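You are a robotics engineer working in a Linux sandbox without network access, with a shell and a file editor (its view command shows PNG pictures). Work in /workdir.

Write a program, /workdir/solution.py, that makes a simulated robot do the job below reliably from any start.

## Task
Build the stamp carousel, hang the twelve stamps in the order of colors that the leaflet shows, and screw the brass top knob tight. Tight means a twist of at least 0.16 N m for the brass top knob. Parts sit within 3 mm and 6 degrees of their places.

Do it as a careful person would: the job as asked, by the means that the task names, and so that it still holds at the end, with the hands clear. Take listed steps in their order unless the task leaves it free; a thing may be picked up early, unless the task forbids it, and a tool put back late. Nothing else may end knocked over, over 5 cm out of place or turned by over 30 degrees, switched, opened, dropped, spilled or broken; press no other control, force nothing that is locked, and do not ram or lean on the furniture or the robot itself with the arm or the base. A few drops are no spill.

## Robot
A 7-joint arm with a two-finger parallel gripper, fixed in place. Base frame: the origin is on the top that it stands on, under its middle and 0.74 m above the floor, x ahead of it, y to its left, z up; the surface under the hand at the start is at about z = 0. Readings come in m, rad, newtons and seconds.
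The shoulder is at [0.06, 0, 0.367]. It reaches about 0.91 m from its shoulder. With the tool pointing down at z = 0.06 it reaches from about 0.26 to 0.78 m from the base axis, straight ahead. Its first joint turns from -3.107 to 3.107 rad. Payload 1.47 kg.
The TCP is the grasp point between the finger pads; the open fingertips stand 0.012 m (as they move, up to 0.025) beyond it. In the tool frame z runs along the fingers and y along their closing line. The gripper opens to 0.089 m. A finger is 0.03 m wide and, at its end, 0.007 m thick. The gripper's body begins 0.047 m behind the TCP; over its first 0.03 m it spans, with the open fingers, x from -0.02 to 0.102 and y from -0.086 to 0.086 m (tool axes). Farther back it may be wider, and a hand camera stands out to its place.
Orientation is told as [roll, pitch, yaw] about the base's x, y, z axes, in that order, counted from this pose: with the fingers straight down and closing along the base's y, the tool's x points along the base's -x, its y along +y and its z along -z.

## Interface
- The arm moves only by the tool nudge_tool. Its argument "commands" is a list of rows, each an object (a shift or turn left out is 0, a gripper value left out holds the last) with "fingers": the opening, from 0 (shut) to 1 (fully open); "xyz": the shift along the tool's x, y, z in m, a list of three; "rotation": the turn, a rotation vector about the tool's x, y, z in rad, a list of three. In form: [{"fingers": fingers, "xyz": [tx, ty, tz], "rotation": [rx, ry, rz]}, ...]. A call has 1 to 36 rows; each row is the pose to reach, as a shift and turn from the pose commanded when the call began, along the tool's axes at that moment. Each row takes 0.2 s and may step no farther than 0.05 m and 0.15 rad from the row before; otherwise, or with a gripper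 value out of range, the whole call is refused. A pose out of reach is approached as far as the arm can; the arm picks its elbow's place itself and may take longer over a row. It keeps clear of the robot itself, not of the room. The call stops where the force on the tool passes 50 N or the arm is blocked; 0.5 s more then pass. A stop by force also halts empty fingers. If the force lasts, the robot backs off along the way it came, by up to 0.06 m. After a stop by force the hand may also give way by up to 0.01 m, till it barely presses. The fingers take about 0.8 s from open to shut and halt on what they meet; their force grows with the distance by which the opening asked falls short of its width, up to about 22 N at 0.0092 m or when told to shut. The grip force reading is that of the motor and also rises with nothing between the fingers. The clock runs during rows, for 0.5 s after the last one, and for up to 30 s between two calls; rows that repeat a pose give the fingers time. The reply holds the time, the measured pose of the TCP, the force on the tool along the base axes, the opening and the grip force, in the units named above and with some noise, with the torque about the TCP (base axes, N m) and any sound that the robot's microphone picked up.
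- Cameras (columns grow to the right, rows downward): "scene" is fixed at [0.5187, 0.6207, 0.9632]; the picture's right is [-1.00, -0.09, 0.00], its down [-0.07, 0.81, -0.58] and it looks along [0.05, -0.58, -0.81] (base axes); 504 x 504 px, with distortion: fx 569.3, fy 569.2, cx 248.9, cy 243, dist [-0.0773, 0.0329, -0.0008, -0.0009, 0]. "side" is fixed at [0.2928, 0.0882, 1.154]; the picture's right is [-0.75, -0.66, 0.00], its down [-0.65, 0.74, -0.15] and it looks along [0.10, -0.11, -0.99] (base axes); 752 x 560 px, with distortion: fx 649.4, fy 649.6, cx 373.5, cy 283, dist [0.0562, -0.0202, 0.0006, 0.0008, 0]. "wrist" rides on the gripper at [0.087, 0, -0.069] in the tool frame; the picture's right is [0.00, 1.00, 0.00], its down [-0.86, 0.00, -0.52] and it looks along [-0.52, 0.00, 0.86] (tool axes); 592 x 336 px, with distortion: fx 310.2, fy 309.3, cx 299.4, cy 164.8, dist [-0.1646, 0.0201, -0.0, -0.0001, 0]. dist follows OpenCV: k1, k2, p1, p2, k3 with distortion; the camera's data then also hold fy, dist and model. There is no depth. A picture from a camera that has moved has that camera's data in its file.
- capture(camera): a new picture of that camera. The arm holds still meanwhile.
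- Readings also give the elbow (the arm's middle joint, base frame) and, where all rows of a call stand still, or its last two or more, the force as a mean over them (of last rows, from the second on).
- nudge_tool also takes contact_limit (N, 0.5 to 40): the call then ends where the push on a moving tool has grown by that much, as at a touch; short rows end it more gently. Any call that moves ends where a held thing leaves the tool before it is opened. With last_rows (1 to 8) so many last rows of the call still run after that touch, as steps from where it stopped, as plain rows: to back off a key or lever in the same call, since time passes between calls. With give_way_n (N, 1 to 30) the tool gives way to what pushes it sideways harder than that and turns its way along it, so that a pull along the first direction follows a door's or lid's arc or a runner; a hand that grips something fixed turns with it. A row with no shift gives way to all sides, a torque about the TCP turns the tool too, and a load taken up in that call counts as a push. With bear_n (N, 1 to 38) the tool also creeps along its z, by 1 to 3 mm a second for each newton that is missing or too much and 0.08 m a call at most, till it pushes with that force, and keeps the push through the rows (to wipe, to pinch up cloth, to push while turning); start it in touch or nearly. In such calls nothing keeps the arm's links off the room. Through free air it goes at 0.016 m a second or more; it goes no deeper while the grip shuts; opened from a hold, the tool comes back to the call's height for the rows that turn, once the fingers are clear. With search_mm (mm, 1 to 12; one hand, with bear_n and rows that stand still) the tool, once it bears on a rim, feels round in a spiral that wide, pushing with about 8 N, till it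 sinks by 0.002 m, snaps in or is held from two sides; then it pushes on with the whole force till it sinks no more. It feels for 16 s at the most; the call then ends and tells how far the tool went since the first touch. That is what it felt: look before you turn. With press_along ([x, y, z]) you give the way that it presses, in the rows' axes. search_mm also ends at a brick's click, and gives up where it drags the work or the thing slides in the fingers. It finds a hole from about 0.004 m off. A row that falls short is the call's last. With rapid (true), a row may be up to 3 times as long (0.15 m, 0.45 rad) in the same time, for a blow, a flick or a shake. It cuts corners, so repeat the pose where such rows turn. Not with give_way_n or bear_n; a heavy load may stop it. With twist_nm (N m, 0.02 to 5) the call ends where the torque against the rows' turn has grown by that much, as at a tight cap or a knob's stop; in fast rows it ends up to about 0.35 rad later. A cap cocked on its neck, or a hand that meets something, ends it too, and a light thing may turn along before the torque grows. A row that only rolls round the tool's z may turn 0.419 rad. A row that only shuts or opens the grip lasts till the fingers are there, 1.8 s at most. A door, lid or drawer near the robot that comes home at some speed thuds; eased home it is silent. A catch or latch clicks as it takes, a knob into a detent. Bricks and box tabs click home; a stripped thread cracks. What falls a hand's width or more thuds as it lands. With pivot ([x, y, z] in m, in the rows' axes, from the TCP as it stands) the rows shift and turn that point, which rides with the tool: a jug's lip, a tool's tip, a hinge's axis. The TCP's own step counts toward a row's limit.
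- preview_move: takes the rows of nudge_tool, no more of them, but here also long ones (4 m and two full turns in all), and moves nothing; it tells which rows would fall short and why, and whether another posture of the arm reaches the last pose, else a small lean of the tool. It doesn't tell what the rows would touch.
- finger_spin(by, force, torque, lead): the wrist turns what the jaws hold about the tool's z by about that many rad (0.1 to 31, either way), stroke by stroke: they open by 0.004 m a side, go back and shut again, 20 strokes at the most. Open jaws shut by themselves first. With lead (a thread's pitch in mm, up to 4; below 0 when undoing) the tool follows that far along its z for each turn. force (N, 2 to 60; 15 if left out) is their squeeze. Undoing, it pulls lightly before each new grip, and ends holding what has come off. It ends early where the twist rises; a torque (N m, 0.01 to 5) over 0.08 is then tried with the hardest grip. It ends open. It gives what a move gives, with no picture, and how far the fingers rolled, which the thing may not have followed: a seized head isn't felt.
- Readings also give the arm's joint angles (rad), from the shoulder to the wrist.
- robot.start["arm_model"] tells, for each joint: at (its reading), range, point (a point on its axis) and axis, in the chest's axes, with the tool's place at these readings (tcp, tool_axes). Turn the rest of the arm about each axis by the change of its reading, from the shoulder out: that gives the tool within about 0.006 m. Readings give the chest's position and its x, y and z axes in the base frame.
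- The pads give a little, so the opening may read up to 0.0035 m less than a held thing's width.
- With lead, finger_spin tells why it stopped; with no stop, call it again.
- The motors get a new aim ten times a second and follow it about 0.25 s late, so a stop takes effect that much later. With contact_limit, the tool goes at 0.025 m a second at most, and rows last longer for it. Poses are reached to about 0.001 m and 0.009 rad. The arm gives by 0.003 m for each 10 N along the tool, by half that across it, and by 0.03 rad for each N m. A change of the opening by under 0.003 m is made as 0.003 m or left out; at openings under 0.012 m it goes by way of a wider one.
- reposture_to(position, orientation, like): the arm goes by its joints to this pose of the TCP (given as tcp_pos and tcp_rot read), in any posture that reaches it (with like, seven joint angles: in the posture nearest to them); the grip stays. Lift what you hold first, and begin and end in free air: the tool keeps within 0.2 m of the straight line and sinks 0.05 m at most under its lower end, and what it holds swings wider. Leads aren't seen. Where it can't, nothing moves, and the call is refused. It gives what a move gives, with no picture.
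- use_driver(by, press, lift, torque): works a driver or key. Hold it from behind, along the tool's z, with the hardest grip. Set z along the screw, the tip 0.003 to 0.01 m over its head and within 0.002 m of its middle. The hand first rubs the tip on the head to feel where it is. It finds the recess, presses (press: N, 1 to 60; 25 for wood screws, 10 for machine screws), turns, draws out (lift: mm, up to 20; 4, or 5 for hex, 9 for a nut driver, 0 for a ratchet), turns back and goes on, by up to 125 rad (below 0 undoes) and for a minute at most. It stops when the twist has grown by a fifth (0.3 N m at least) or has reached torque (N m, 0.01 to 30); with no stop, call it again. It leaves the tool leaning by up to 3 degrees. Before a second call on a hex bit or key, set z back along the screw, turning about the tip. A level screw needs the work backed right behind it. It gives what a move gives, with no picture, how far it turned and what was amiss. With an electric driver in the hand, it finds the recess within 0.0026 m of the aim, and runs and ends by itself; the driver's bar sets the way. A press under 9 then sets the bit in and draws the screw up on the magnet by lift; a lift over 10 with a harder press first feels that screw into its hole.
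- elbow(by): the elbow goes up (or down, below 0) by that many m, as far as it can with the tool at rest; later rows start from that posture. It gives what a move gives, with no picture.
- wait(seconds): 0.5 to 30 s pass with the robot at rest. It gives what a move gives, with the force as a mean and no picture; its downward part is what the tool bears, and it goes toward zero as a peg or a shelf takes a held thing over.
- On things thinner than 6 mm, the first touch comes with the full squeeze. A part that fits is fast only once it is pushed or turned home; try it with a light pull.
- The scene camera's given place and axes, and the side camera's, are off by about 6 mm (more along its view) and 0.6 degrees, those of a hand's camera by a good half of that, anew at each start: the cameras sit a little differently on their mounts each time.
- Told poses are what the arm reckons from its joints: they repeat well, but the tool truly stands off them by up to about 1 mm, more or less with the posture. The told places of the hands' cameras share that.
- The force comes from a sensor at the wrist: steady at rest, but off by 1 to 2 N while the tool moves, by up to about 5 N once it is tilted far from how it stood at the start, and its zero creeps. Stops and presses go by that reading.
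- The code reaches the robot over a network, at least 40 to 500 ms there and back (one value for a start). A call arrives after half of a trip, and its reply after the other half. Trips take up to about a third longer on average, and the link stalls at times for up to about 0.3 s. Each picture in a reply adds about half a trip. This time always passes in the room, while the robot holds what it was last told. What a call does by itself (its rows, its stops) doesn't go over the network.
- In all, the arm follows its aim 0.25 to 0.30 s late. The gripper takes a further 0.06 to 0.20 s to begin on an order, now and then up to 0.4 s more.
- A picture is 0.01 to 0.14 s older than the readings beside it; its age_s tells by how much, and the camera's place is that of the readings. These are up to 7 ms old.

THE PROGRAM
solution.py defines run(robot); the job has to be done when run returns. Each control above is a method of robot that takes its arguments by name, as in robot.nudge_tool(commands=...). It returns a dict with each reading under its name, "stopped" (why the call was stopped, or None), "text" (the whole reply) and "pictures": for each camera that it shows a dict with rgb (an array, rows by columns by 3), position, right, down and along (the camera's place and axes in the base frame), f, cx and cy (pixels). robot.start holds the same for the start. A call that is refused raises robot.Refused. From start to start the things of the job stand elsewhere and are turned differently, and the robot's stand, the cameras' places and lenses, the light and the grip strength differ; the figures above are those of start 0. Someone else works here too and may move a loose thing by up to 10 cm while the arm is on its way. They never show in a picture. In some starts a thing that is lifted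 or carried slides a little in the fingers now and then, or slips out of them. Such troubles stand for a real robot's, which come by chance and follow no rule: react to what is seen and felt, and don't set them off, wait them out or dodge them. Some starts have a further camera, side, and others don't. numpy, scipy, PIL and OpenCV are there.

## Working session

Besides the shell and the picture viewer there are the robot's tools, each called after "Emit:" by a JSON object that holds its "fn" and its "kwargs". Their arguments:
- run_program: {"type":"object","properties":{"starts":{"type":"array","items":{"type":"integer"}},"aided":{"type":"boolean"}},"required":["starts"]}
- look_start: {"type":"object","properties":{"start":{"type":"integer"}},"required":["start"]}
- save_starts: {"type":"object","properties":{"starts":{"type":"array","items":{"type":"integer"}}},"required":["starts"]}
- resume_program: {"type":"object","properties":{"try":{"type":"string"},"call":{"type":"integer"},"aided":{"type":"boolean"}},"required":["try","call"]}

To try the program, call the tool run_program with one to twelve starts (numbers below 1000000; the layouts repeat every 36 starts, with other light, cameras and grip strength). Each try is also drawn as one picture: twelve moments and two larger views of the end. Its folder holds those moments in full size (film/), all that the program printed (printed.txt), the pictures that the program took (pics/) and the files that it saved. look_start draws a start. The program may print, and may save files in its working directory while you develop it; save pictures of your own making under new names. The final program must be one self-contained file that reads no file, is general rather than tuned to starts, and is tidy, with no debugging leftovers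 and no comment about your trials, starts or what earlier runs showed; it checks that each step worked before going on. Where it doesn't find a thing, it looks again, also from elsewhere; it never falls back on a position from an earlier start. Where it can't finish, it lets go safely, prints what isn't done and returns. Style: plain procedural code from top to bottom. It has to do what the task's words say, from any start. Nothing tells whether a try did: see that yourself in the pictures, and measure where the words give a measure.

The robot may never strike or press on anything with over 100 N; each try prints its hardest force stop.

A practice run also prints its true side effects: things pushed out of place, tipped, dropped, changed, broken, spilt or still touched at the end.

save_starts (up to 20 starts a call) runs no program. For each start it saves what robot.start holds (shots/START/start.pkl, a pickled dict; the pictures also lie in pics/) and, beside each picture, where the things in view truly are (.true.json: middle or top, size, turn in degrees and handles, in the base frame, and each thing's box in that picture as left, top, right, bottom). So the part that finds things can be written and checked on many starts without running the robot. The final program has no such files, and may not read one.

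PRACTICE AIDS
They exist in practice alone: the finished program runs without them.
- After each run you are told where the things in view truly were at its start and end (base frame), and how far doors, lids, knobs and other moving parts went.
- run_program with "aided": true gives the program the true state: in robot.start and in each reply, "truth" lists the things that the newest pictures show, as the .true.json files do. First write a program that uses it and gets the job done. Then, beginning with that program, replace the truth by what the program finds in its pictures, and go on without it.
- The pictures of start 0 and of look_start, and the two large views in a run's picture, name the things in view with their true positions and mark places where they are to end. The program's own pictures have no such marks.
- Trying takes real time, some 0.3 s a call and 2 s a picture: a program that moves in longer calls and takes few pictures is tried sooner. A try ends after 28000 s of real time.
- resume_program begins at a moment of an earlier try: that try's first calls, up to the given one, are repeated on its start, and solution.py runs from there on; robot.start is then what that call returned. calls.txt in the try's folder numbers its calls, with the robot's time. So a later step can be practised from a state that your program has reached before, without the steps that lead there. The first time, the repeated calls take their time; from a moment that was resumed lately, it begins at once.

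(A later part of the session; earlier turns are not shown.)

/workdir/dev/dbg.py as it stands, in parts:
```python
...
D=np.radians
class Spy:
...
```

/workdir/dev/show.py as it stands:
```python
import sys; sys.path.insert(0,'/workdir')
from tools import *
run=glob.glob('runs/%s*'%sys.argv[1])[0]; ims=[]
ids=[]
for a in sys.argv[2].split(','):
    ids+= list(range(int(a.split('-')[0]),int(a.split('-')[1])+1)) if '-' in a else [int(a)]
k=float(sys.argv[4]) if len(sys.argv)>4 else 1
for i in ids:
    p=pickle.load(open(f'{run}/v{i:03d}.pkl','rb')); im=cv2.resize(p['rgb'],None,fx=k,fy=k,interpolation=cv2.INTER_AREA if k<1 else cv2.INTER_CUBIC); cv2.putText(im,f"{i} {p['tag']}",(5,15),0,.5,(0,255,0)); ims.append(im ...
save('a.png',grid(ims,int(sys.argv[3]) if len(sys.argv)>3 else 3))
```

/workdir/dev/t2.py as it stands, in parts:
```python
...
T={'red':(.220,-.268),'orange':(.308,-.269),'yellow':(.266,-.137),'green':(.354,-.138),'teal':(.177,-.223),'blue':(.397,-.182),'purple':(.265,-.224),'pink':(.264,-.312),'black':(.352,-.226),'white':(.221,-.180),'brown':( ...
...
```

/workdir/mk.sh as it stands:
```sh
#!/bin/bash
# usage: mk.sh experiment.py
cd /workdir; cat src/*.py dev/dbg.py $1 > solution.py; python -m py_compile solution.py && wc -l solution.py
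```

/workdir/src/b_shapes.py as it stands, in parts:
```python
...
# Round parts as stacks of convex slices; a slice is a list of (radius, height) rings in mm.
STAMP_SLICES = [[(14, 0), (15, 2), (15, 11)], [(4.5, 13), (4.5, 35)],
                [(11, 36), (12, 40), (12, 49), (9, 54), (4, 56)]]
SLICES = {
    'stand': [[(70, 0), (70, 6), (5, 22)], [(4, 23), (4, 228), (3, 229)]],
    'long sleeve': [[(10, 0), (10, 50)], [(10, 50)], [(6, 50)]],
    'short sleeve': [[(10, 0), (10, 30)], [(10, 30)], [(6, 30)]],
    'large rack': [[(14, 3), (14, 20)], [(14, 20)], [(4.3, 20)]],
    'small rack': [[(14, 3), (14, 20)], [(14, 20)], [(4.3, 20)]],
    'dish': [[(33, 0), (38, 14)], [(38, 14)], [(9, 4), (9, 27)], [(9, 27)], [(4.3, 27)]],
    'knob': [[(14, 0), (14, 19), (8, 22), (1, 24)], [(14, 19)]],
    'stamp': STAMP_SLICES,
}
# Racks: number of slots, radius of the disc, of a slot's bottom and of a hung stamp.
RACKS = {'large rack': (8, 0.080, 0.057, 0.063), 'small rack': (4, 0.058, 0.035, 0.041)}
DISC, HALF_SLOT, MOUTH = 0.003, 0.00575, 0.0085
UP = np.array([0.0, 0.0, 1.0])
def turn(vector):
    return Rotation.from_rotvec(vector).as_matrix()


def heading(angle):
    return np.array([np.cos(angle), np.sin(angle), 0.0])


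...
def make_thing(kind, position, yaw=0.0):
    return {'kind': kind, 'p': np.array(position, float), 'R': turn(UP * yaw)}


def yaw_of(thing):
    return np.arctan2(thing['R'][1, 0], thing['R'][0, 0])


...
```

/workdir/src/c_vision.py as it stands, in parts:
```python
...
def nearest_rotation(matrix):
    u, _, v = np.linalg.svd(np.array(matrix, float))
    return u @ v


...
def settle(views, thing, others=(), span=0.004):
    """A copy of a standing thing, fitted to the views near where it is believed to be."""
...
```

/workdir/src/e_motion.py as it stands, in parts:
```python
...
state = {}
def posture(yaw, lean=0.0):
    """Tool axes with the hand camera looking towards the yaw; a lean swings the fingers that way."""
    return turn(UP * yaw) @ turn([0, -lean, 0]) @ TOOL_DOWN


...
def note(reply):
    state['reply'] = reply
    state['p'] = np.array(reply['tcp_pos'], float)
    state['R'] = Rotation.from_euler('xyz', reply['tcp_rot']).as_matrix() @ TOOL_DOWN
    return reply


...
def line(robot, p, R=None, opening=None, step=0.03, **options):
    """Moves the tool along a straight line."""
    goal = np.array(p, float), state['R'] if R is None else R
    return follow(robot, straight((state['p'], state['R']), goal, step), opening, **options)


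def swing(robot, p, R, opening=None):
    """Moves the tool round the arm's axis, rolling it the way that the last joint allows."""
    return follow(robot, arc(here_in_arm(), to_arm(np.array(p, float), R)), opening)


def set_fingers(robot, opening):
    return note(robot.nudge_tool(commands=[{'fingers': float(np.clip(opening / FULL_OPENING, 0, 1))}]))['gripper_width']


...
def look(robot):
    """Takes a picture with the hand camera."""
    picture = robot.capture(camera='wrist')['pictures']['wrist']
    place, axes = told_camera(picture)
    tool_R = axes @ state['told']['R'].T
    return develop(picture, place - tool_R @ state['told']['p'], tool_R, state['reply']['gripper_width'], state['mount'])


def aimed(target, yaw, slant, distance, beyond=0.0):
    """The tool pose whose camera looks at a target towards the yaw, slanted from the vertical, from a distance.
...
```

View /workdir/view/a.png

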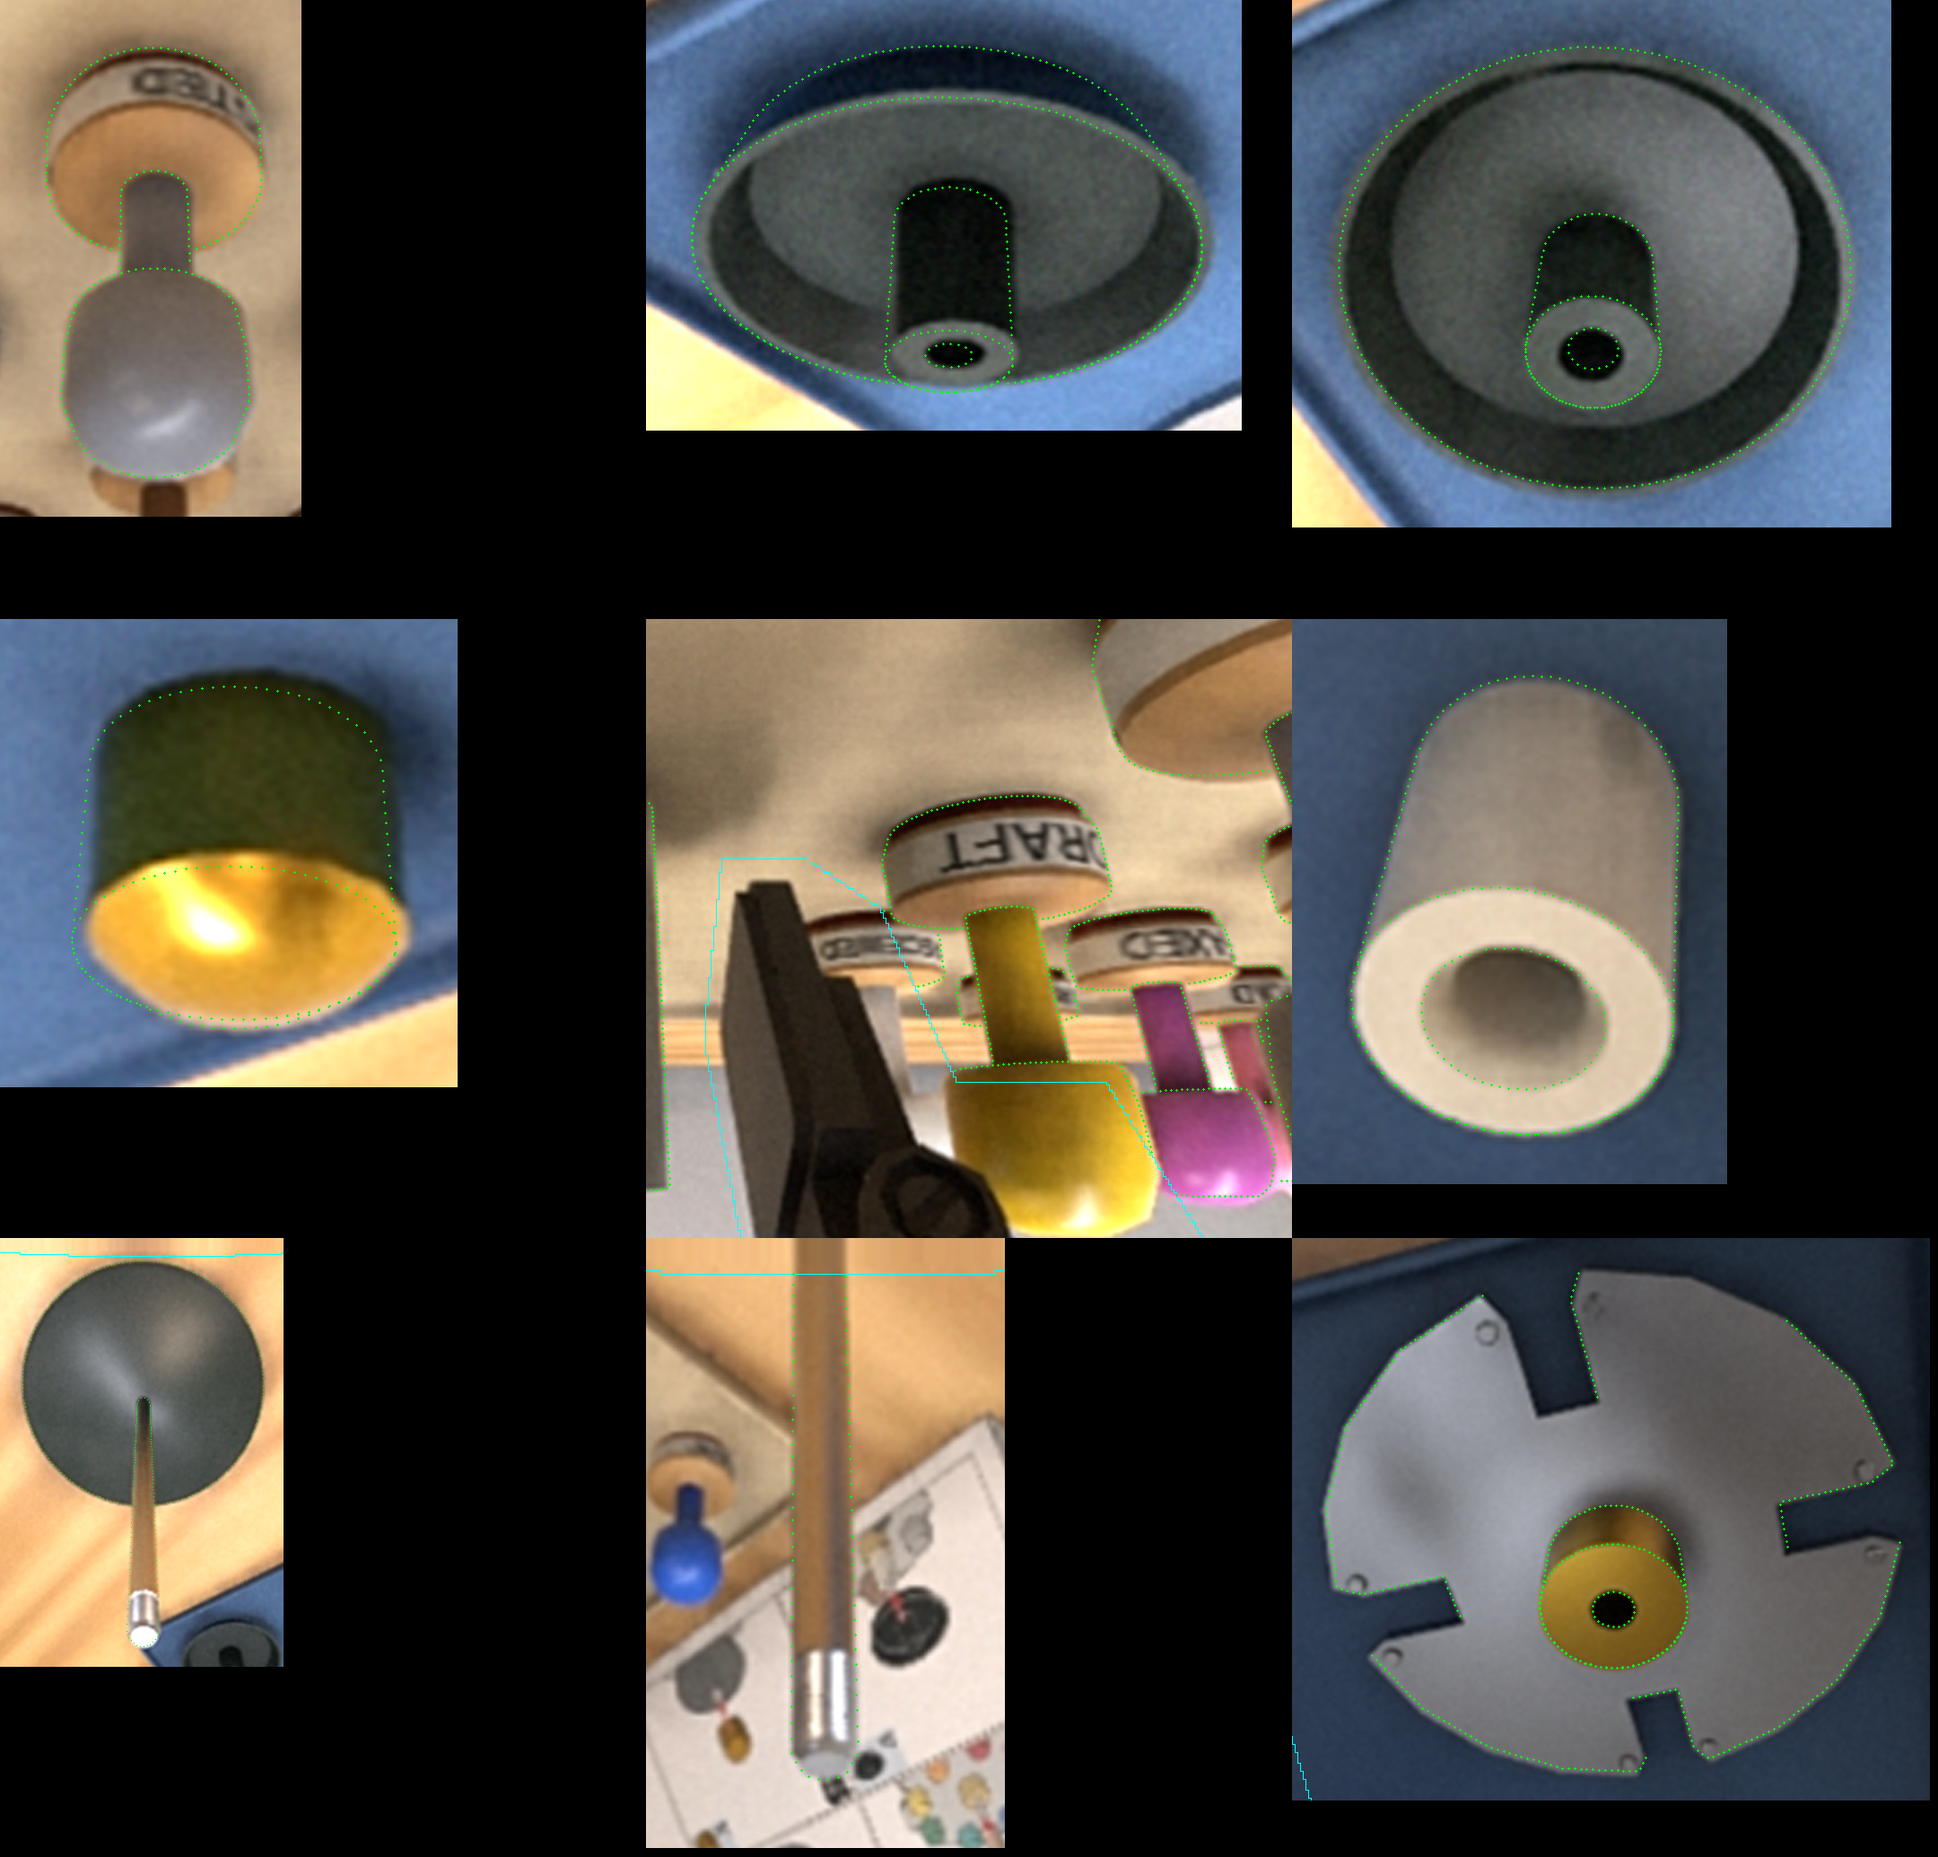

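```bash
cd /workdir && python - <<'EOF'
s=open('src/b_shapes.py').read()
i=s.index('STAMP_SLICES = '); j=s.index('# Racks:')
s=s[:i]+'''SLICES = {
    'stand': [[(69.8, 0), (70, 7), (5, 22)], [(4, 23), (4, 227), (2.9, 229)]],
    'long sleeve': [[(10, 0), (10, 49.6)], [(10, 49.6)], [(5.7, 49.6)]],
    'short sleeve': [[(10, 0), (10, 25.6)], [(10, 25.6)], [(5.7, 25.6)]],
    'large rack': [[(13.9, 3.3), (13.9, 19.8)], [(13.9, 19.8)], [(4.1, 19.8)]],
    'small rack': [[(13.9, 3.3), (13.9, 19.8)], [(13.9, 19.8)], [(4.1, 19.8)]],
    'dish': [[(32.5, 0), (38, 13)], [(38, 13)], [(9, 3.5), (9, 27.8)], [(9, 27.8)], [(4.1, 27.8)]],
    'knob': [[(13.8, 0), (14, 18), (8.8, 21.4), (1, 23.4)], [(14, 18)]],
    'stamp': [[(14, 0), (15.2, 3.3), (15.1, 11.8)], [(4.7, 13.5), (4.7, 35)],
              [(10.6, 35.6), (11.7, 40.5), (11.7, 48), (9.7, 53), (6, 55.3)]],
}
'''+s[j:]
s=s.replace("(8, 0.080, 0.057, 0.063), 'small rack': (4, 0.058, 0.035, 0.041)","(8, 0.0802, 0.0569, 0.0627), 'small rack': (4, 0.0582, 0.0349, 0.0407)").replace("0.003, 0.00575, 0.0085","0.003, 0.0057, 0.0087")
open('src/b_shapes.py','w').write(s)
EOF
cat > dev/e2.py <<'EOF'
def thread(robot,axis,R,G,bottom,seat):
    # G: tool point on the part's axis, 'bottom' below it
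    def at(z): return np.array([axis[0],axis[1],z+bottom])-R@G
    swing(robot,at(0.229+0.05),R); line(robot,at(0.229+0.02),R); look(robot); line(robot,at(0.229+0.005),R,step=0.008)
    s=line(robot,at(max(seat-0.003,0.229-0.02)),R,step=0.004,contact_limit=5)
    if s and seat<0.21:
        look(robot)
        note(robot.nudge_tool(commands=[{}],bear_n=8,search_mm=4,press_along=list(map(float,state['R'].T@-UP))))
    if seat<0.21: line(robot,[*state['p'][:2],at(seat-0.004)[2]],step=0.005,contact_limit=5)
    print('seated at',(state['p']+state['R']@G)[2]-bottom,'expected',seat); look(robot)
def run(robot):
    robot=Spy(robot)
    note(robot.start) if 'tcp_pos' in robot.start else note(robot.wait(seconds=.5))
    state['told']={'p': np.array([ 0.0872, -0.001 , -0.0695]), 'R': nearest_rotation([[ 0.0021, -0.8558, -0.5173],[ 1.    ,  0.0021,  0.0006],[ 0.0006, -0.5173,  0.8558]])}
    state['mount']=dict(p=state['told']['p']+[-0.0025,0.0009,0.0045],R=state['told']['R']@turn([0.0008,0.0039,0.0095]),slack=6)
    line(robot,state['p']+[0,0,0.06])
    note(robot.reposture_to(position=state['reply']['tcp_pos'],orientation=state['reply']['tcp_rot'],like=[0.1,-0.2,0,2.3,0,1.0,-1.5]))
    rod=np.array([.442,-.0038,0]); stand=make_thing('stand',rod)
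    def see_rod():
        state['tag']='rod'; vs=[]
        for yaw in (-60,-130):
            swing(robot,*aimed(rod+[0,0,.21],D(yaw),D(55),0.2,0.25),opening=0.089); vs.append(look(robot))
        s=settle(vs,stand); print('rod',s['p'],s['match']); return s['p']
    def pick(kind,xy,yaw,lean,G,h,opening):
        state['tag']='pick '+kind; t=make_thing(kind,[*xy,.004]); R=posture(yaw,lean); G=np.array(G)
        line(robot,[*state['p'][:2],0.3]); swing(robot,t['p']+[0,0,h+.27]-R@G,R,opening=opening); line(robot,t['p']+[0,0,h+.075]-R@G,R); v=look(robot)
        t=settle([v],t); print(kind,t['p'],t['match'],np.degrees(yaw_of(t)))
        line(robot,t['p']+[0,0,h+.015]-R@G,R); line(robot,t['p']+[0,0,h]-R@G,R,step=0.005,contact_limit=4); set_fingers(robot,0); look(robot)
        G=state['R'].T@(t['p']+[0,0,h]-state['p']); print('G',G); G[1]=0
        line(robot,state['p']+[0,0,0.03],step=0.01); line(robot,state['p']+[0,0,0.25]); state['tag']='thread '+kind
        return G
    def leave(yaw,opening):
        set_fingers(robot,opening); line(robot,state['p']-0.05*heading(yaw)+[0,0,0.03]); look(robot); line(robot,[*state['p'][:2],0.32])
    rod=see_rod()
    G=pick('long sleeve',(.172,-.1437),D(-135.8),D(35),[-.003,0,.008],.036,.04)
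    thread(robot,rod,posture(D(-90),D(35)),G,.036,.092); leave(D(-90),.04)
    G=pick('small rack',(.572,.203),D(-40),D(28),[.006,0,.025],.009,.048)
    thread(robot,rod,posture(D(-90),D(28)),G,.009,.142); leave(D(-90),.048)
    G=pick('short sleeve',(.6656,.2858),D(-10),D(10),[0,0,.024],.010,.04)
    thread(robot,rod,posture(D(-90),D(10)),G,.010,.162); set_fingers(robot,.03); line(robot,state['p']+[0,0,.13]); look(robot)
    G=pick('dish',(.6383,.0604),D(-60),D(0),[0,0,.024],.011,.036)
    thread(robot,rod,posture(D(-90),D(0)),G,.011,.188); set_fingers(robot,.03); line(robot,state['p']+[0,0,.11]); look(robot)
    G=pick('knob',(.7266,.3216),D(5),D(15),[0,0,.024],.007,.048)
    R=posture(D(-60),D(15)); X=np.array([.572,.203,.004])
    swing(robot,X+[0,0,.06]-R@G,R); line(robot,X+[0,0,.014]-R@G,R); line(robot,X+[0,0,.003]-R@G,R,step=.004,contact_limit=3); set_fingers(robot,.045); line(robot,state['p']+[0,0,.06])
    G=pick('knob',X[:2],D(-60),D(0),[0,0,.024],.005,.048)
    rod2=rod
    thread(robot,rod,posture(D(-150),D(0)),G,.005,.22); state['tag']='screw'
    for k in range(5):
        r=note(robot.finger_spin(by=20,force=15,torque=0.22,lead=1.25)); look(robot)
        if r['stopped']: break
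    line(robot,state['p']+[0,0,.08]); look(robot)
EOF
./mk.sh dev/e2.py
```

```text
609 solution.py
```

Emit:
{"fn": "resume_program", "kwargs": {"try": "007_start0", "call": 217, "aided": true}}

```text
start 0: the program ran to its end; ended at 569 s after 131 calls; force stops 0; side effects: none; picture: runs/008_start0/film.png
truly, at the start (base frame, m): carousel stand middle [0.441, -0.002, 0.115], turned -99.0 degrees; long sleeve middle [0.229, -0.086, 0.029], turned -136.0 degrees; large stamp rack middle [0.756, 0.172, 0.014], turned -149.0 degrees; red stamp middle [0.22, -0.268, 0.032], turned -136.0 degrees; orange stamp middle [0.308, -0.269, 0.032], turned -136.0 degrees; yellow stamp middle [0.266, -0.137, 0.032], turned -136.0 degrees; green stamp middle [0.354, -0.138, 0.032], turned -136.0 degrees; teal stamp middle [0.177, -0.223, 0.032], turned -136.0 degrees; blue stamp middle [0.397, -0.182, 0.032], turned -136.0 degrees; purple stamp middle [0.265, -0.224, 0.032], turned -136.0 degrees; pink stamp middle [0.264, -0.312, 0.032], turned -136.0 degrees; long sleeve middle [0.172, -0.142, 0.029], turned -136.0 degrees; small stamp rack middle [0.571, 0.204, 0.014], turned -149.0 degrees; black stamp middle [0.352, -0.226, 0.032], turned -136.0 degrees; white stamp middle [0.221, -0.18, 0.032], turned -136.0 degrees; brown stamp middle [0.309, -0.181, 0.032], turned -136.0 degrees
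truly, at the end (base frame, m): carousel stand middle [0.441, -0.002, 0.115], turned -99.0 degrees; large stamp rack middle [0.441, -0.003, 0.082], turned 103.0 degrees; red stamp middle [0.368, -0.089, 0.02], turned 2.0 degrees; orange stamp middle [0.408, -0.057, 0.068], turned 58.0 degrees; yellow stamp middle [0.457, -0.07, 0.071], turned 108.0 degrees; green stamp middle [0.495, -0.037, 0.069], turned 149.0 degrees; teal stamp middle [0.535, -0.007, 0.017], turned -78.0 degrees; blue stamp middle [0.475, 0.051, 0.067], turned -122.0 degrees; purple stamp middle [0.402, 0.096, 0.014], turned 47.0 degrees; pink stamp middle [0.385, 0.031, 0.067], turned -34.0 degrees; small stamp rack middle [0.441, -0.002, 0.152], turned 163.0 degrees; black stamp middle [0.352, -0.226, 0.032], turned -136.0 degrees; white stamp middle [0.221, -0.18, 0.032], turned -136.0 degrees; brown stamp middle [0.309, -0.181, 0.032], turned -136.0 degrees; grey stamp middle [0.31, -0.093, 0.032], turned -136.0 degrees; short sleeve middle [0.546, -0.134, 0.01], turned -175.0 degrees
18, 1.9, -0.17, 0.65, -1.6]
   [115] picture v029 wrist pick knob
knob [0.5724 0.2018 0.004 ] 0.9446889 0.0
   [116] nudge2 t532 [0.5728, 0.2015, 0.0477] [0.002, 0.0, -1.042] F [0.2, -0.1, -0.4] M [0.02, 0.04, 0.02] w 0.0484 0.1 q [0.24, 0.74, 0.14, 1.88, -0.18, 0.54, -1.61]
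   [117] nudge4 t533 [0.5723, 0.2014, 0.0333] [0.002, 0.0, -1.042] F [0.2, -0.2, -0.6] M [0.01, 0.04, 0.01] w 0.0484 0.0 q [0.24, 0.77, 0.13, 1.87, -0.18, 0.51, -1.6]
   [118] nudge1 t535 [0.5721, 0.2014, 0.0331] [0.002, 0.0, -1.049] F [0.2, -0.3, -0.2] M [0.03, 0.04, 0.01] w 0.028 22.4 q [0.24, 0.77, 0.13, 1.87, -0.18, 0.51, -1.59] mean force: [0.12, -0.34, -0.18]
   [119] picture v030 wrist pick knob
G [0.0002 0.0004 0.0241]
   [120] nudge4 t537 [0.5725, 0.2015, 0.0632] [0.002, 0.0, -1.049] F [0.2, -0.7, -1.4] M [0.1, 0.02, 0.01] w 0.028 21.6 q [0.23, 0.7, 0.15, 1.89, -0.18, 0.56, -1.6]
   [121] nudge10 t539 [0.5726, 0.2026, 0.3142] [-0.005, -0.005, -1.049] F [0.0, -0.2, -1.5] M [0.02, 0.01, 0.01] w 0.028 22.3 q [0.17, 0.29, 0.23, 1.71, -0.08, 1.15, -1.66]
   [122] nudge13 t543 [0.4371, -0.0097, 0.3057] [0.002, 0.002, -2.616] F [0.3, -0.2, -1.3] M [0.04, 0.05, 0.01] w 0.028 21.8 q [-0.06, -0.29, 0.04, 2.4, 0.01, 1.03, -0.56]
   [123] nudge1 t543 [0.4364, -0.0099, 0.2786] [-0.009, 0.0, -2.615] F [0.0, 0.0, -1.1] M [0.0, 0.0, 0.02] w 0.028 22.1 q [-0.06, -0.25, 0.03, 2.45, 0.02, 0.95, -0.57]
   [124] picture v031 wrist thread knob
   [125] nudge2 t545 [0.4362, -0.0095, 0.2633] [0.007, 0.002, -2.62] F [0.1, -0.2, -1.4] M [0.02, 0.03, 0.01] w 0.028 21.6 q [-0.06, -0.23, 0.04, 2.48, 0.0, 0.89, -0.55]
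   [126] nudge6 t546 [0.4367, -0.0095, 0.2584] [0.007, 0.003, -2.62] F [0.2, -0.3, -0.2] M [0.04, 0.02, 0.01] w 0.028 21.8 q [-0.06, -0.22, 0.04, 2.49, 0.0, 0.87, -0.55] stopped in row 4: the force on the tool changed by as much as was asked; the commanded pose now lies on the row's line, as far along as the tool got
seated at 0.22930024737601773 expected 0.22
   [127] picture v032 wrist thread knob
   [128] finge0 t567 [0.4371, -0.009, 0.2558] [0.0, 0.003, -2.801] F [0.2, -0.5, -0.3] M [0.08, 0.03, 0.02] w 0.0 17.8 q [-0.05, -0.22, 0.02, 2.49, 0.01, 0.87, -0.37] mean force: [0.24, -0.27, -0.38] fingers rolled: 3.316 strokes: 2 stopped: the grip shut on nothing
   [129] picture v033 wrist screw
   [130] nudge4 t569 [0.4369, -0.0092, 0.3349] [0.0, 0.003, -2.801] F [0.1, -0.2, -0.5] M [0.03, 0.0, 0.01] w 0.0 17.5 q [-0.04, -0.32, 0.02, 2.34, 0.01, 1.11, -0.37]
   [131] picture v034 wrist screw
```

```bash
cd /workdir; sed 's/M \[[^]]*\] //; s/the commanded pose now.*//' runs/008_start0/printed.txt | cut -c1-200 | sed -n 1,125p; python dev/show.py 008 1-18 3
```

```text
   [1] nudge2 t333 [0.4409, 0.0359, 0.3349] [-0.004, -0.011, -1.565] F [0.4, -0.3, -0.2] w 0.0888 0.0 q [2.35, 0.43, -2.35, 2.31, 0.32, 1.17, -1.76]
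   [2] repos0 t337 [0.4404, 0.0363, 0.3345] [-0.005, -0.012, -1.562] F [0.0, -0.2, 0.0] w 0.0888 0.0 q [0.1, -0.29, 0.0, 2.32, -0.01, 1.12, -1.47]
   [3] nudge8 t340 [0.4178, 0.0416, 0.3245] [0.002, -0.661, -1.053] F [0.0, -0.2, -0.4] w 0.0888 0.0 q [0.13, -0.44, 0.32, 2.58, -0.63, 1.01, -1.32]
   [4] picture v001 wrist rod
   [5] nudge11 t343 [0.4754, 0.0357, 0.3244] [0.009, -0.667, -2.269] F [-0.3, 0.1, 0.2] w 0.0888 0.2 q [0.03, 0.28, 0.3, 1.74, -0.41, 1.72, -0.47]
   [6] picture v002 wrist rod
rod [ 0.4364 -0.0095  0.    ] 0.58305
   [7] nudge1 t344 [0.4756, 0.0357, 0.3] [0.009, -0.667, -2.271] F [-0.2, 0.0, -0.1] w 0.0888 0.2 q [0.03, 0.3, 0.3, 1.78, -0.41, 1.67, -0.44]
   [8] nudge10 t346 [0.1768, -0.1381, 0.3148] [-0.002, -0.612, -2.367] F [0.0, 0.0, 0.0] w 0.04 0.0 q [-0.23, -0.9, 0.05, 2.83, -0.46, 1.58, -0.9]
   [9] nudge8 t349 [0.1772, -0.1384, 0.1195] [-0.002, -0.611, -2.375] F [0.1, 0.0, 0.3] w 0.04 0.0 q [-0.39, -0.21, 0.03, 3.04, -0.81, 0.78, -0.4]
   [10] picture v003 wrist pick long sleeve
long sleeve [ 0.1721 -0.1436  0.004 ] 0.77378106 0.0
   [11] nudge2 t350 [0.1773, -0.1395, 0.0602] [0.002, -0.609, -2.368] F [0.1, 0.3, 0.1] w 0.04 0.1 q [-0.44, 0.18, 0.0, 2.94, -1.18, 0.62, -0.04]
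   [12] nudge5 t351 [0.1773, -0.1382, 0.0455] [0.002, -0.609, -2.368] F [0.2, -0.1, -0.3] w 0.04 0.1 q [-0.44, 0.26, -0.01, 2.9, -1.26, 0.6, 0.05]
   [13] nudge1 t353 [0.1763, -0.1383, 0.0454] [-0.004, -0.614, -2.365] F [0.0, 0.1, 0.2] w 0.02 21.9 q [-0.44, 0.27, -0.01, 2.9, -1.25, 0.6, 0.04] mean force: [-0.05, 0.06, 0.02]
   [14] picture v004 wrist pick long sleeve
G [-0.0024  0.0008  0.0083]
   [15] nudge4 t354 [0.1768, -0.1378, 0.0748] [-0.005, -0.614, -2.365] F [-0.3, 0.1, -0.6] w 0.02 21.7 q [-0.44, 0.09, 0.02, 2.97, -1.08, 0.65, -0.14]
   [16] nudge10 t357 [0.1761, -0.1376, 0.3253] [-0.002, -0.611, -2.374] F [0.1, -0.1, -0.5] w 0.02 22.1 q [-0.25, -0.91, 0.06, 2.8, -0.45, 1.61, -0.92]
   [17] nudge9 t360 [0.436, -0.0029, 0.3196] [0.004, -0.613, -1.571] F [0.0, -0.2, -0.1] w 0.02 22.0 q [0.03, -0.19, 0.28, 2.33, -0.56, 1.25, -1.02]
   [18] nudge1 t361 [0.4361, -0.0022, 0.2908] [-0.003, -0.612, -1.568] F [0.3, -0.2, -0.3] w 0.02 21.4 q [0.02, -0.14, 0.28, 2.36, -0.59, 1.19, -0.97]
   [19] picture v005 wrist thread long sleeve
   [20] nudge2 t363 [0.4363, -0.0029, 0.2752] [-0.005, -0.612, -1.566] F [-0.1, -0.2, -0.1] w 0.02 22.1 q [0.02, -0.12, 0.28, 2.38, -0.61, 1.15, -0.94]
   [21] nudge8 t365 [0.4369, -0.0026, 0.2707] [-0.005, -0.612, -1.566] F [-0.1, 0.0, 0.5] w 0.02 21.5 q [0.02, -0.1, 0.28, 2.38, -0.61, 1.14, -0.93] stopped in row 4: the force on the tool changed by 
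   [22] picture v006 wrist thread long sleeve
   [23] nudge1 t380 [0.4421, 0.0033, 0.1911] [0.009, -0.606, -1.574] F [0.0, -0.3, -0.3] w 0.02 22.0 q [0.02, 0.09, 0.27, 2.42, -0.75, 0.98, -0.74] mean force: [-0.07, -0.14, 3.76] the tool went since
   [24] nudge14 t384 [0.4424, 0.0036, 0.1333] [0.009, -0.607, -1.574] F [-0.3, -0.3, 0.7] w 0.02 21.7 q [0.03, 0.25, 0.24, 2.41, -0.88, 0.89, -0.59] stopped in row 14: the force on the tool changed by
seated at 0.0918560224078653 expected 0.092
   [25] picture v007 wrist thread long sleeve
   [26] nudge1 t385 [0.4424, 0.0036, 0.1333] [0.009, -0.607, -1.574] F [0.0, -0.1, -0.1] w 0.04 0.1 q [0.03, 0.25, 0.24, 2.41, -0.88, 0.89, -0.59] mean force: [-0.03, -0.28, -0.05]
   [27] nudge2 t386 [0.4423, 0.054, 0.1636] [0.007, -0.606, -1.574] F [0.1, -0.3, -0.3] w 0.04 0.0 q [0.1, 0.22, 0.31, 2.34, -0.75, 1.01, -0.61]
   [28] picture v008 wrist thread long sleeve
   [29] nudge7 t388 [0.4424, 0.0531, 0.3201] [0.007, -0.604, -1.575] F [0.0, -0.2, -0.6] w 0.04 0.1 q [0.1, -0.1, 0.33, 2.22, -0.53, 1.33, -0.92]
   [30] nudge1 t389 [0.4421, 0.0537, 0.2996] [0.005, -0.606, -1.574] F [-0.4, -0.2, -0.4] w 0.04 0.1 q [0.1, -0.07, 0.34, 2.25, -0.55, 1.28, -0.89]
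   [31] nudge8 t391 [0.5683, 0.2073, 0.3084] [-0.002, -0.487, -0.696] F [-0.1, -0.2, -0.2] w 0.048 0.0 q [0.17, 0.19, 0.4, 1.96, -0.67, 0.96, -1.51]
   [32] nudge8 t394 [0.5673, 0.2072, 0.1133] [0.007, -0.489, -0.703] F [0.4, 0.0, -0.2] w 0.048 0.1 q [0.26, 0.56, 0.25, 2.01, -1.07, 0.67, -1.08]
   [33] picture v009 wrist pick small rack
small rack [0.5719 0.2034 0.004 ] 0.92896426 30.66137401293921
   [34] nudge4 t395 [0.5669, 0.207, 0.053] [0.0, -0.494, -0.701] F [-0.1, -0.2, -0.3] w 0.048 0.1 q [0.31, 0.71, 0.19, 1.95, -1.19, 0.62, -0.95]
   [35] nudge5 t397 [0.5672, 0.2082, 0.0378] [-0.007, -0.487, -0.691] F [-0.1, -0.2, -0.1] w 0.048 0.1 q [0.32, 0.75, 0.18, 1.93, -1.2, 0.61, -0.94]
   [36] nudge1 t398 [0.5671, 0.2082, 0.0378] [-0.007, -0.487, -0.691] F [0.2, -0.3, -0.4] w 0.0276 21.8 q [0.32, 0.75, 0.18, 1.93, -1.2, 0.61, -0.94] mean force: [-0.1, -0.35, -0.15]
   [37] picture v010 wrist pick small rack
G [ 0.0057 -0.0004  0.0251]
   [38] nudge5 t400 [0.5667, 0.2075, 0.0673] [-0.007, -0.485, -0.691] F [0.2, -0.3, -2.2] w 0.0276 22.5 q [0.3, 0.68, 0.21, 1.97, -1.15, 0.63, -1.0]
   [39] nudge10 t402 [0.5662, 0.2072, 0.3177] [-0.007, -0.485, -0.691] F [0.0, -0.6, -2.3] w 0.0276 21.7 q [0.17, 0.18, 0.4, 1.95, -0.65, 0.98, -1.53]
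   [40] nudge8 t405 [0.4357, -0.0033, 0.3111] [-0.001, -0.482, -1.574] F [0.2, 0.1, -2.2] w 0.0276 21.7 q [0.01, -0.22, 0.23, 2.36, -0.46, 1.16, -1.12]
   [41] nudge1 t406 [0.4369, -0.002, 0.283] [0.0, -0.49, -1.567] F [0.0, -0.4, -2.3] w 0.0276 21.1 q [0.0, -0.18, 0.24, 2.4, -0.49, 1.09, -1.07]
   [42] picture v011 wrist thread small rack
   [43] nudge2 t407 [0.4365, -0.0027, 0.2678] [0.0, -0.49, -1.567] F [0.2, -0.2, -1.8] w 0.0276 22.1 q [0.0, -0.15, 0.24, 2.42, -0.51, 1.05, -1.04]
   [44] nudge8 t408 [0.4372, -0.003, 0.2625] [-0.002, -0.489, -1.576] F [-0.1, -0.4, -2.1] w 0.0272 21.7 q [0.0, -0.14, 0.24, 2.42, -0.52, 1.04, -1.03] stopped in row 4: the force on the tool changed 
   [45] picture v012 wrist thread small rack
   [46] nudge1 t425 [0.4419, 0.0042, 0.1825] [0.007, -0.478, -1.574] F [-0.1, -0.3, -1.8] w 0.0272 22.2 q [-0.0, 0.06, 0.23, 2.46, -0.66, 0.85, -0.85] mean force: [0.05, -0.17, 2.15] the tool went sin
   [47] nudge4 t426 [0.4425, 0.0038, 0.1756] [0.007, -0.478, -1.574] F [0.3, -0.3, -1.2] w 0.0272 21.8 q [-0.0, 0.08, 0.22, 2.46, -0.68, 0.84, -0.83] stopped in row 4: the force on the tool changed by
seated at 0.14173771626938445 expected 0.142
   [48] picture v013 wrist thread small rack
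   [49] nudge1 t428 [0.4424, 0.0039, 0.1756] [0.007, -0.478, -1.574] F [0.3, -0.2, -0.2] w 0.0476 0.1 q [-0.0, 0.08, 0.22, 2.46, -0.68, 0.84, -0.83] mean force: [0.16, -0.36, -0.54]
   [50] nudge2 t428 [0.4428, 0.0543, 0.2051] [0.009, -0.478, -1.574] F [0.2, -0.3, -0.6] w 0.0476 0.1 q [0.07, 0.05, 0.3, 2.39, -0.57, 0.97, -0.82]
   [51] picture v014 wrist thread small rack
   [52] nudge5 t430 [0.4427, 0.0546, 0.3207] [0.007, -0.477, -1.574] F [-0.1, -0.3, -0.4] w 0.0476 0.0 q [0.08, -0.16, 0.29, 2.25, -0.42, 1.24, -1.02]
   [53] nudge1 t431 [0.443, 0.0551, 0.2992] [0.007, -0.478, -1.574] F [0.3, -0.3, -0.2] w 0.0476 0.0 q [0.08, -0.13, 0.3, 2.28, -0.44, 1.19, -0.99]
   [54] nudge12 t434 [0.6622, 0.2852, 0.3076] [-0.002, -0.171, -0.181] F [-0.2, -0.2, -0.1] w 0.0396 0.0 q [0.17, 0.64, 0.45, 1.29, -0.41, 1.15, -2.29]
   [55] nudge8 t436 [0.6624, 0.287, 0.1118] [-0.002, -0.176, -0.174] F [0.4, 0.0, -0.3] w 0.0396 0.1 q [0.2, 0.89, 0.35, 1.45, -0.55, 0.76, -2.16]
   [56] picture v015 wrist pick short sleeve
short sleeve [0.6639 0.2864 0.004 ] 0.98427635 0.0
   [57] nudge2 t438 [0.66, 0.286, 0.0531] [-0.003, -0.176, -0.174] F [0.1, -0.1, -0.2] w 0.0396 0.0 q [0.23, 1.0, 0.31, 1.43, -0.6, 0.67, -2.13]
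   [58] nudge5 t439 [0.6597, 0.2873, 0.0378] [0.007, -0.174, -0.176] F [0.4, -0.3, -0.2] w 0.0396 0.0 q [0.23, 1.03, 0.31, 1.42, -0.6, 0.65, -2.12]
   [59] nudge1 t441 [0.6597, 0.2873, 0.0379] [0.007, -0.174, -0.176] F [0.4, -0.4, 0.0] w 0.0196 21.9 q [0.23, 1.03, 0.31, 1.42, -0.6, 0.65, -2.12] mean force: [0.25, -0.32, -0.13]
   [60] picture v016 wrist pick short sleeve
G [-0.0001 -0.0003  0.0243]
   [61] nudge4 t442 [0.6593, 0.2874, 0.0672] [0.007, -0.173, -0.176] F [0.2, 0.0, -0.8] w 0.0196 21.6 q [0.22, 0.97, 0.33, 1.44, -0.59, 0.68, -2.13]
   [62] nudge10 t445 [0.659, 0.2882, 0.3178] [0.007, -0.174, -0.176] F [0.2, 0.0, -0.5] w 0.0196 22.2 q [0.16, 0.63, 0.48, 1.29, -0.42, 1.16, -2.29]
   [63] nudge12 t448 [0.4375, -0.0062, 0.3129] [-0.001, -0.176, -1.569] F [0.0, -0.2, -0.2] w 0.0196 22.1 q [-0.19, -0.29, 0.25, 2.38, -0.12, 1.06, -1.46]
   [64] nudge2 t449 [0.4364, -0.0046, 0.2834] [0.002, -0.176, -1.569] F [0.2, -0.3, -0.4] w 0.0196 21.9 q [-0.19, -0.26, 0.26, 2.44, -0.13, 0.96, -1.44]
   [65] picture v017 wrist thread short sleeve
   [66] nudge2 t450 [0.436, -0.0058, 0.2675] [0.002, -0.176, -1.569] F [-0.4, -0.2, -0.5] w 0.0196 21.9 q [-0.19, -0.24, 0.26, 2.47, -0.15, 0.92, -1.42]
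   [67] nudge8 t452 [0.4362, -0.0057, 0.2633] [0.003, -0.176, -1.569] F [0.2, -0.2, 0.3] w 0.0196 21.7 q [-0.19, -0.23, 0.26, 2.48, -0.15, 0.9, -1.42] stopped in row 4: the force on the tool changed b
   [68] picture v018 wrist thread short sleeve
   [69] nudge1 t457 [0.4357, -0.0085, 0.2545] [0.007, -0.175, -1.576] F [0.5, -0.3, 0.4] w 0.0196 21.8 q [-0.19, -0.22, 0.25, 2.49, -0.16, 0.87, -1.41] mean force: [-0.98, -0.48, 6.38] the tool went s
   [70] nudge14 t458 [0.4363, -0.0089, 0.249] [0.007, -0.175, -1.574] F [0.4, -0.3, 0.1] w 0.0196 22.2 q [-0.19, -0.21, 0.25, 2.5, -0.17, 0.85, -1.4] stopped in row 4: the force on the tool changed by
seated at 0.2151065115967093 expected 0.162
   [71] picture v019 wrist thread short sleeve
   [72] nudge1 t459 [0.4352, -0.008, 0.2491] [0.007, -0.175, -1.574] F [0.3, -0.2, -0.4] w 0.0296 0.1 q [-0.19, -0.21, 0.25, 2.5, -0.16, 0.85, -1.4] mean force: [0.5, -0.31, -0.37] heard: thud
   [73] nudge6 t461 [0.4353, -0.0078, 0.379] [0.007, -0.175, -1.574] F [0.1, -0.2, -0.3] w 0.0296 0.0 q [-0.16, -0.35, 0.21, 2.25, -0.11, 1.24, -1.5]
   [74] picture v020 wrist thread short sleeve
   [75] nudge4 t463 [0.4354, -0.0082, 0.2998] [0.007, -0.175, -1.576] F [0.0, -0.2, 0.0] w 0.0296 0.1 q [-0.16, -0.29, 0.22, 2.42, -0.13, 1.01, -1.44]
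   [76] nudge7 t465 [0.6389, 0.061, 0.309] [-0.002, 0.002, -1.051] F [0.1, 0.0, -0.6] w 0.0356 0.1 q [-0.1, 0.4, 0.25, 1.57, -0.1, 1.18, -1.92]
   [77] nudge8 t467 [0.6382, 0.0594, 0.1139] [0.002, 0.0, -1.042] F [0.5, -0.2, 0.0] w 0.0356 0.1 q [-0.08, 0.67, 0.21, 1.76, -0.19, 0.73, -1.87]
   [78] picture v021 wrist pick dish
dish [0.6382 0.061  0.004 ] 0.541335 0.0
   [79] nudge2 t468 [0.6385, 0.0619, 0.0542] [-0.002, 0.002, -1.049] F [0.6, -0.2, -0.2] w 0.0356 0.1 q [-0.06, 0.8, 0.18, 1.73, -0.22, 0.63, -1.84]
   [80] nudge5 t470 [0.6377, 0.0606, 0.0391] [-0.002, 0.001, -1.051] F [0.5, 0.1, -0.1] w 0.0356 0.0 q [-0.06, 0.84, 0.18, 1.72, -0.23, 0.61, -1.84]
   [81] nudge1 t471 [0.6377, 0.0608, 0.0393] [-0.002, 0.001, -1.042] F [0.3, 0.2, 0.0] w 0.018 22.0 q [-0.06, 0.83, 0.18, 1.72, -0.23, 0.6, -1.85] mean force: [0.23, 0.02, 0.0]
   [82] picture v022 wrist pick dish
G [-0.      0.0006  0.0243]
   [83] nudge5 t473 [0.6378, 0.0603, 0.0686] [-0.002, 0.001, -1.042] F [0.1, -0.2, -0.9] w 0.018 21.7 q [-0.07, 0.77, 0.19, 1.74, -0.22, 0.65, -1.86]
   [84] nudge10 t476 [0.6364, 0.0609, 0.3188] [-0.002, 0.001, -1.042] F [0.1, -0.1, -1.2] w 0.018 22.1 q [-0.13, 0.39, 0.28, 1.57, -0.11, 1.2, -1.92]
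   [85] nudge7 t478 [0.436, -0.0093, 0.3134] [0.007, 0.0, -1.578] F [0.3, -0.3, -0.8] w 0.018 21.7 q [-0.23, -0.31, 0.19, 2.39, 0.07, 1.05, -1.64]
   [86] nudge1 t478 [0.4365, -0.0084, 0.2842] [-0.003, -0.002, -1.567] F [0.2, -0.3, -1.0] w 0.018 21.8 q [-0.22, -0.26, 0.2, 2.44, 0.06, 0.96, -1.64]
   [87] picture v023 wrist thread dish
   [88] nudge2 t480 [0.4366, -0.0096, 0.2695] [-0.003, -0.002, -1.567] F [0.0, -0.2, -0.6] w 0.018 21.8 q [-0.22, -0.24, 0.19, 2.46, 0.06, 0.92, -1.64]
   [89] nudge8 t481 [0.4372, -0.0103, 0.2646] [-0.002, -0.002, -1.567] F [0.3, 0.1, 0.2] w 0.018 21.7 q [-0.22, -0.23, 0.19, 2.47, 0.05, 0.9, -1.64] stopped in row 4: the force on the tool changed by 
   [90] picture v024 wrist thread dish
   [91] nudge1 t496 [0.4422, -0.0023, 0.1964] [0.009, -0.019, -1.574] F [-0.3, -0.1, 0.4] w 0.018 21.8 q [-0.21, -0.08, 0.21, 2.55, -0.0, 0.66, -1.56] mean force: [-0.09, -0.34, 4.49] the tool went si
   [92] nudge6 t498 [0.4423, -0.0023, 0.2191] [0.009, -0.019, -1.574] F [-0.3, 0.0, -1.0] w 0.018 22.0 q [-0.2, -0.13, 0.21, 2.52, 0.01, 0.74, -1.57]
seated at 0.18380747550954646 expected 0.188
   [93] picture v025 wrist thread dish
   [94] nudge1 t500 [0.4423, -0.0023, 0.219] [0.011, -0.019, -1.574] F [0.1, -0.3, -0.4] w 0.03 0.1 q [-0.2, -0.13, 0.21, 2.52, 0.01, 0.74, -1.57] mean force: [0.09, -0.12, -0.64]
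   [95] nudge5 t501 [0.4422, -0.0019, 0.3287] [0.011, -0.019, -1.574] F [0.4, -0.2, -0.7] w 0.03 0.0 q [-0.19, -0.3, 0.18, 2.35, 0.04, 1.09, -1.6]
   [96] picture v026 wrist thread dish
   [97] nudge1 t502 [0.4426, -0.0021, 0.3007] [0.009, -0.019, -1.574] F [0.4, -0.3, -0.2] w 0.03 0.1 q [-0.18, -0.27, 0.18, 2.4, 0.04, 1.0, -1.6]
   [98] nudge14 t506 [0.7203, 0.3208, 0.3045] [0.002, -0.265, 0.087] F [0.3, -0.2, -0.3] w 0.048 0.0 q [0.28, 0.85, 0.39, 0.98, -0.44, 1.13, -2.58]
   [99] nudge8 t508 [0.7204, 0.3204, 0.1094] [0.0, -0.262, 0.087] F [0.3, -0.2, -0.3] w 0.048 0.1 q [0.28, 1.07, 0.32, 1.14, -0.54, 0.76, -2.47]
   [100] picture v027 wrist pick knob
knob [0.7239 0.322  0.004 ] 0.89788014 0.0
   [101] nudge4 t510 [0.717, 0.3212, 0.0481] [0.0, -0.26, 0.087] F [0.6, -0.4, -0.1] w 0.048 0.1 q [0.3, 1.19, 0.29, 1.1, -0.56, 0.68, -2.44]
   [102] nudge4 t511 [0.7176, 0.3218, 0.0347] [0.0, -0.26, 0.087] F [-0.1, -0.2, -0.1] w 0.048 0.1 q [0.3, 1.23, 0.29, 1.07, -0.56, 0.67, -2.45]
   [103] nudge1 t513 [0.7176, 0.3218, 0.0347] [0.0, -0.26, 0.087] F [0.2, -0.3, -0.4] w 0.028 21.2 q [0.3, 1.23, 0.29, 1.08, -0.56, 0.67, -2.44] mean force: [0.09, -0.26, -0.19]
   [104] picture v028 wrist pick knob
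G [ 0.     -0.0003  0.0245]
   [105] nudge5 t515 [0.7169, 0.3218, 0.0643] [0.0, -0.26, 0.087] F [0.1, -0.3, -1.3] w 0.028 21.7 q [0.29, 1.16, 0.3, 1.12, -0.56, 0.7, -2.45]
   [106] nudge10 t517 [0.7169, 0.3225, 0.3138] [0.0, -0.258, 0.087] F [0.3, -0.2, -1.3] w 0.028 22.2 q [0.28, 0.85, 0.41, 0.96, -0.45, 1.17, -2.57]
   [107] nudge10 t520 [0.57, 0.2078, 0.0883] [-0.001, -0.263, -1.044] F [0.1, -0.6, -1.5] w 0.028 21.9 q [0.38, 0.64, 0.09, 1.9, -0.53, 0.65, -1.22]
   [108] nudge2 t521 [0.569, 0.2089, 0.0418] [0.0, -0.263, -1.052] F [0.1, -0.4, -1.2] w 0.028 21.2 q [0.4, 0.75, 0.06, 1.86, -0.57, 0.58, -1.16]
   [109] nudge4 t523 [0.57, 0.2089, 0.0348] [0.0, -0.263, -1.044] F [-0.1, -0.4, -0.5] w 0.028 22.3 q [0.4, 0.77, 0.05, 1.86, -0.58, 0.56, -1.16] stopped in row 4: the force on the tool changed by as 
   [110] nudge1 t524 [0.5688, 0.2088, 0.0348] [0.0, -0.263, -1.044] F [0.1, -0.2, -0.2] w 0.0452 0.1 q [0.4, 0.77, 0.05, 1.86, -0.58, 0.56, -1.16] mean force: [0.09, -0.35, -0.36]
```

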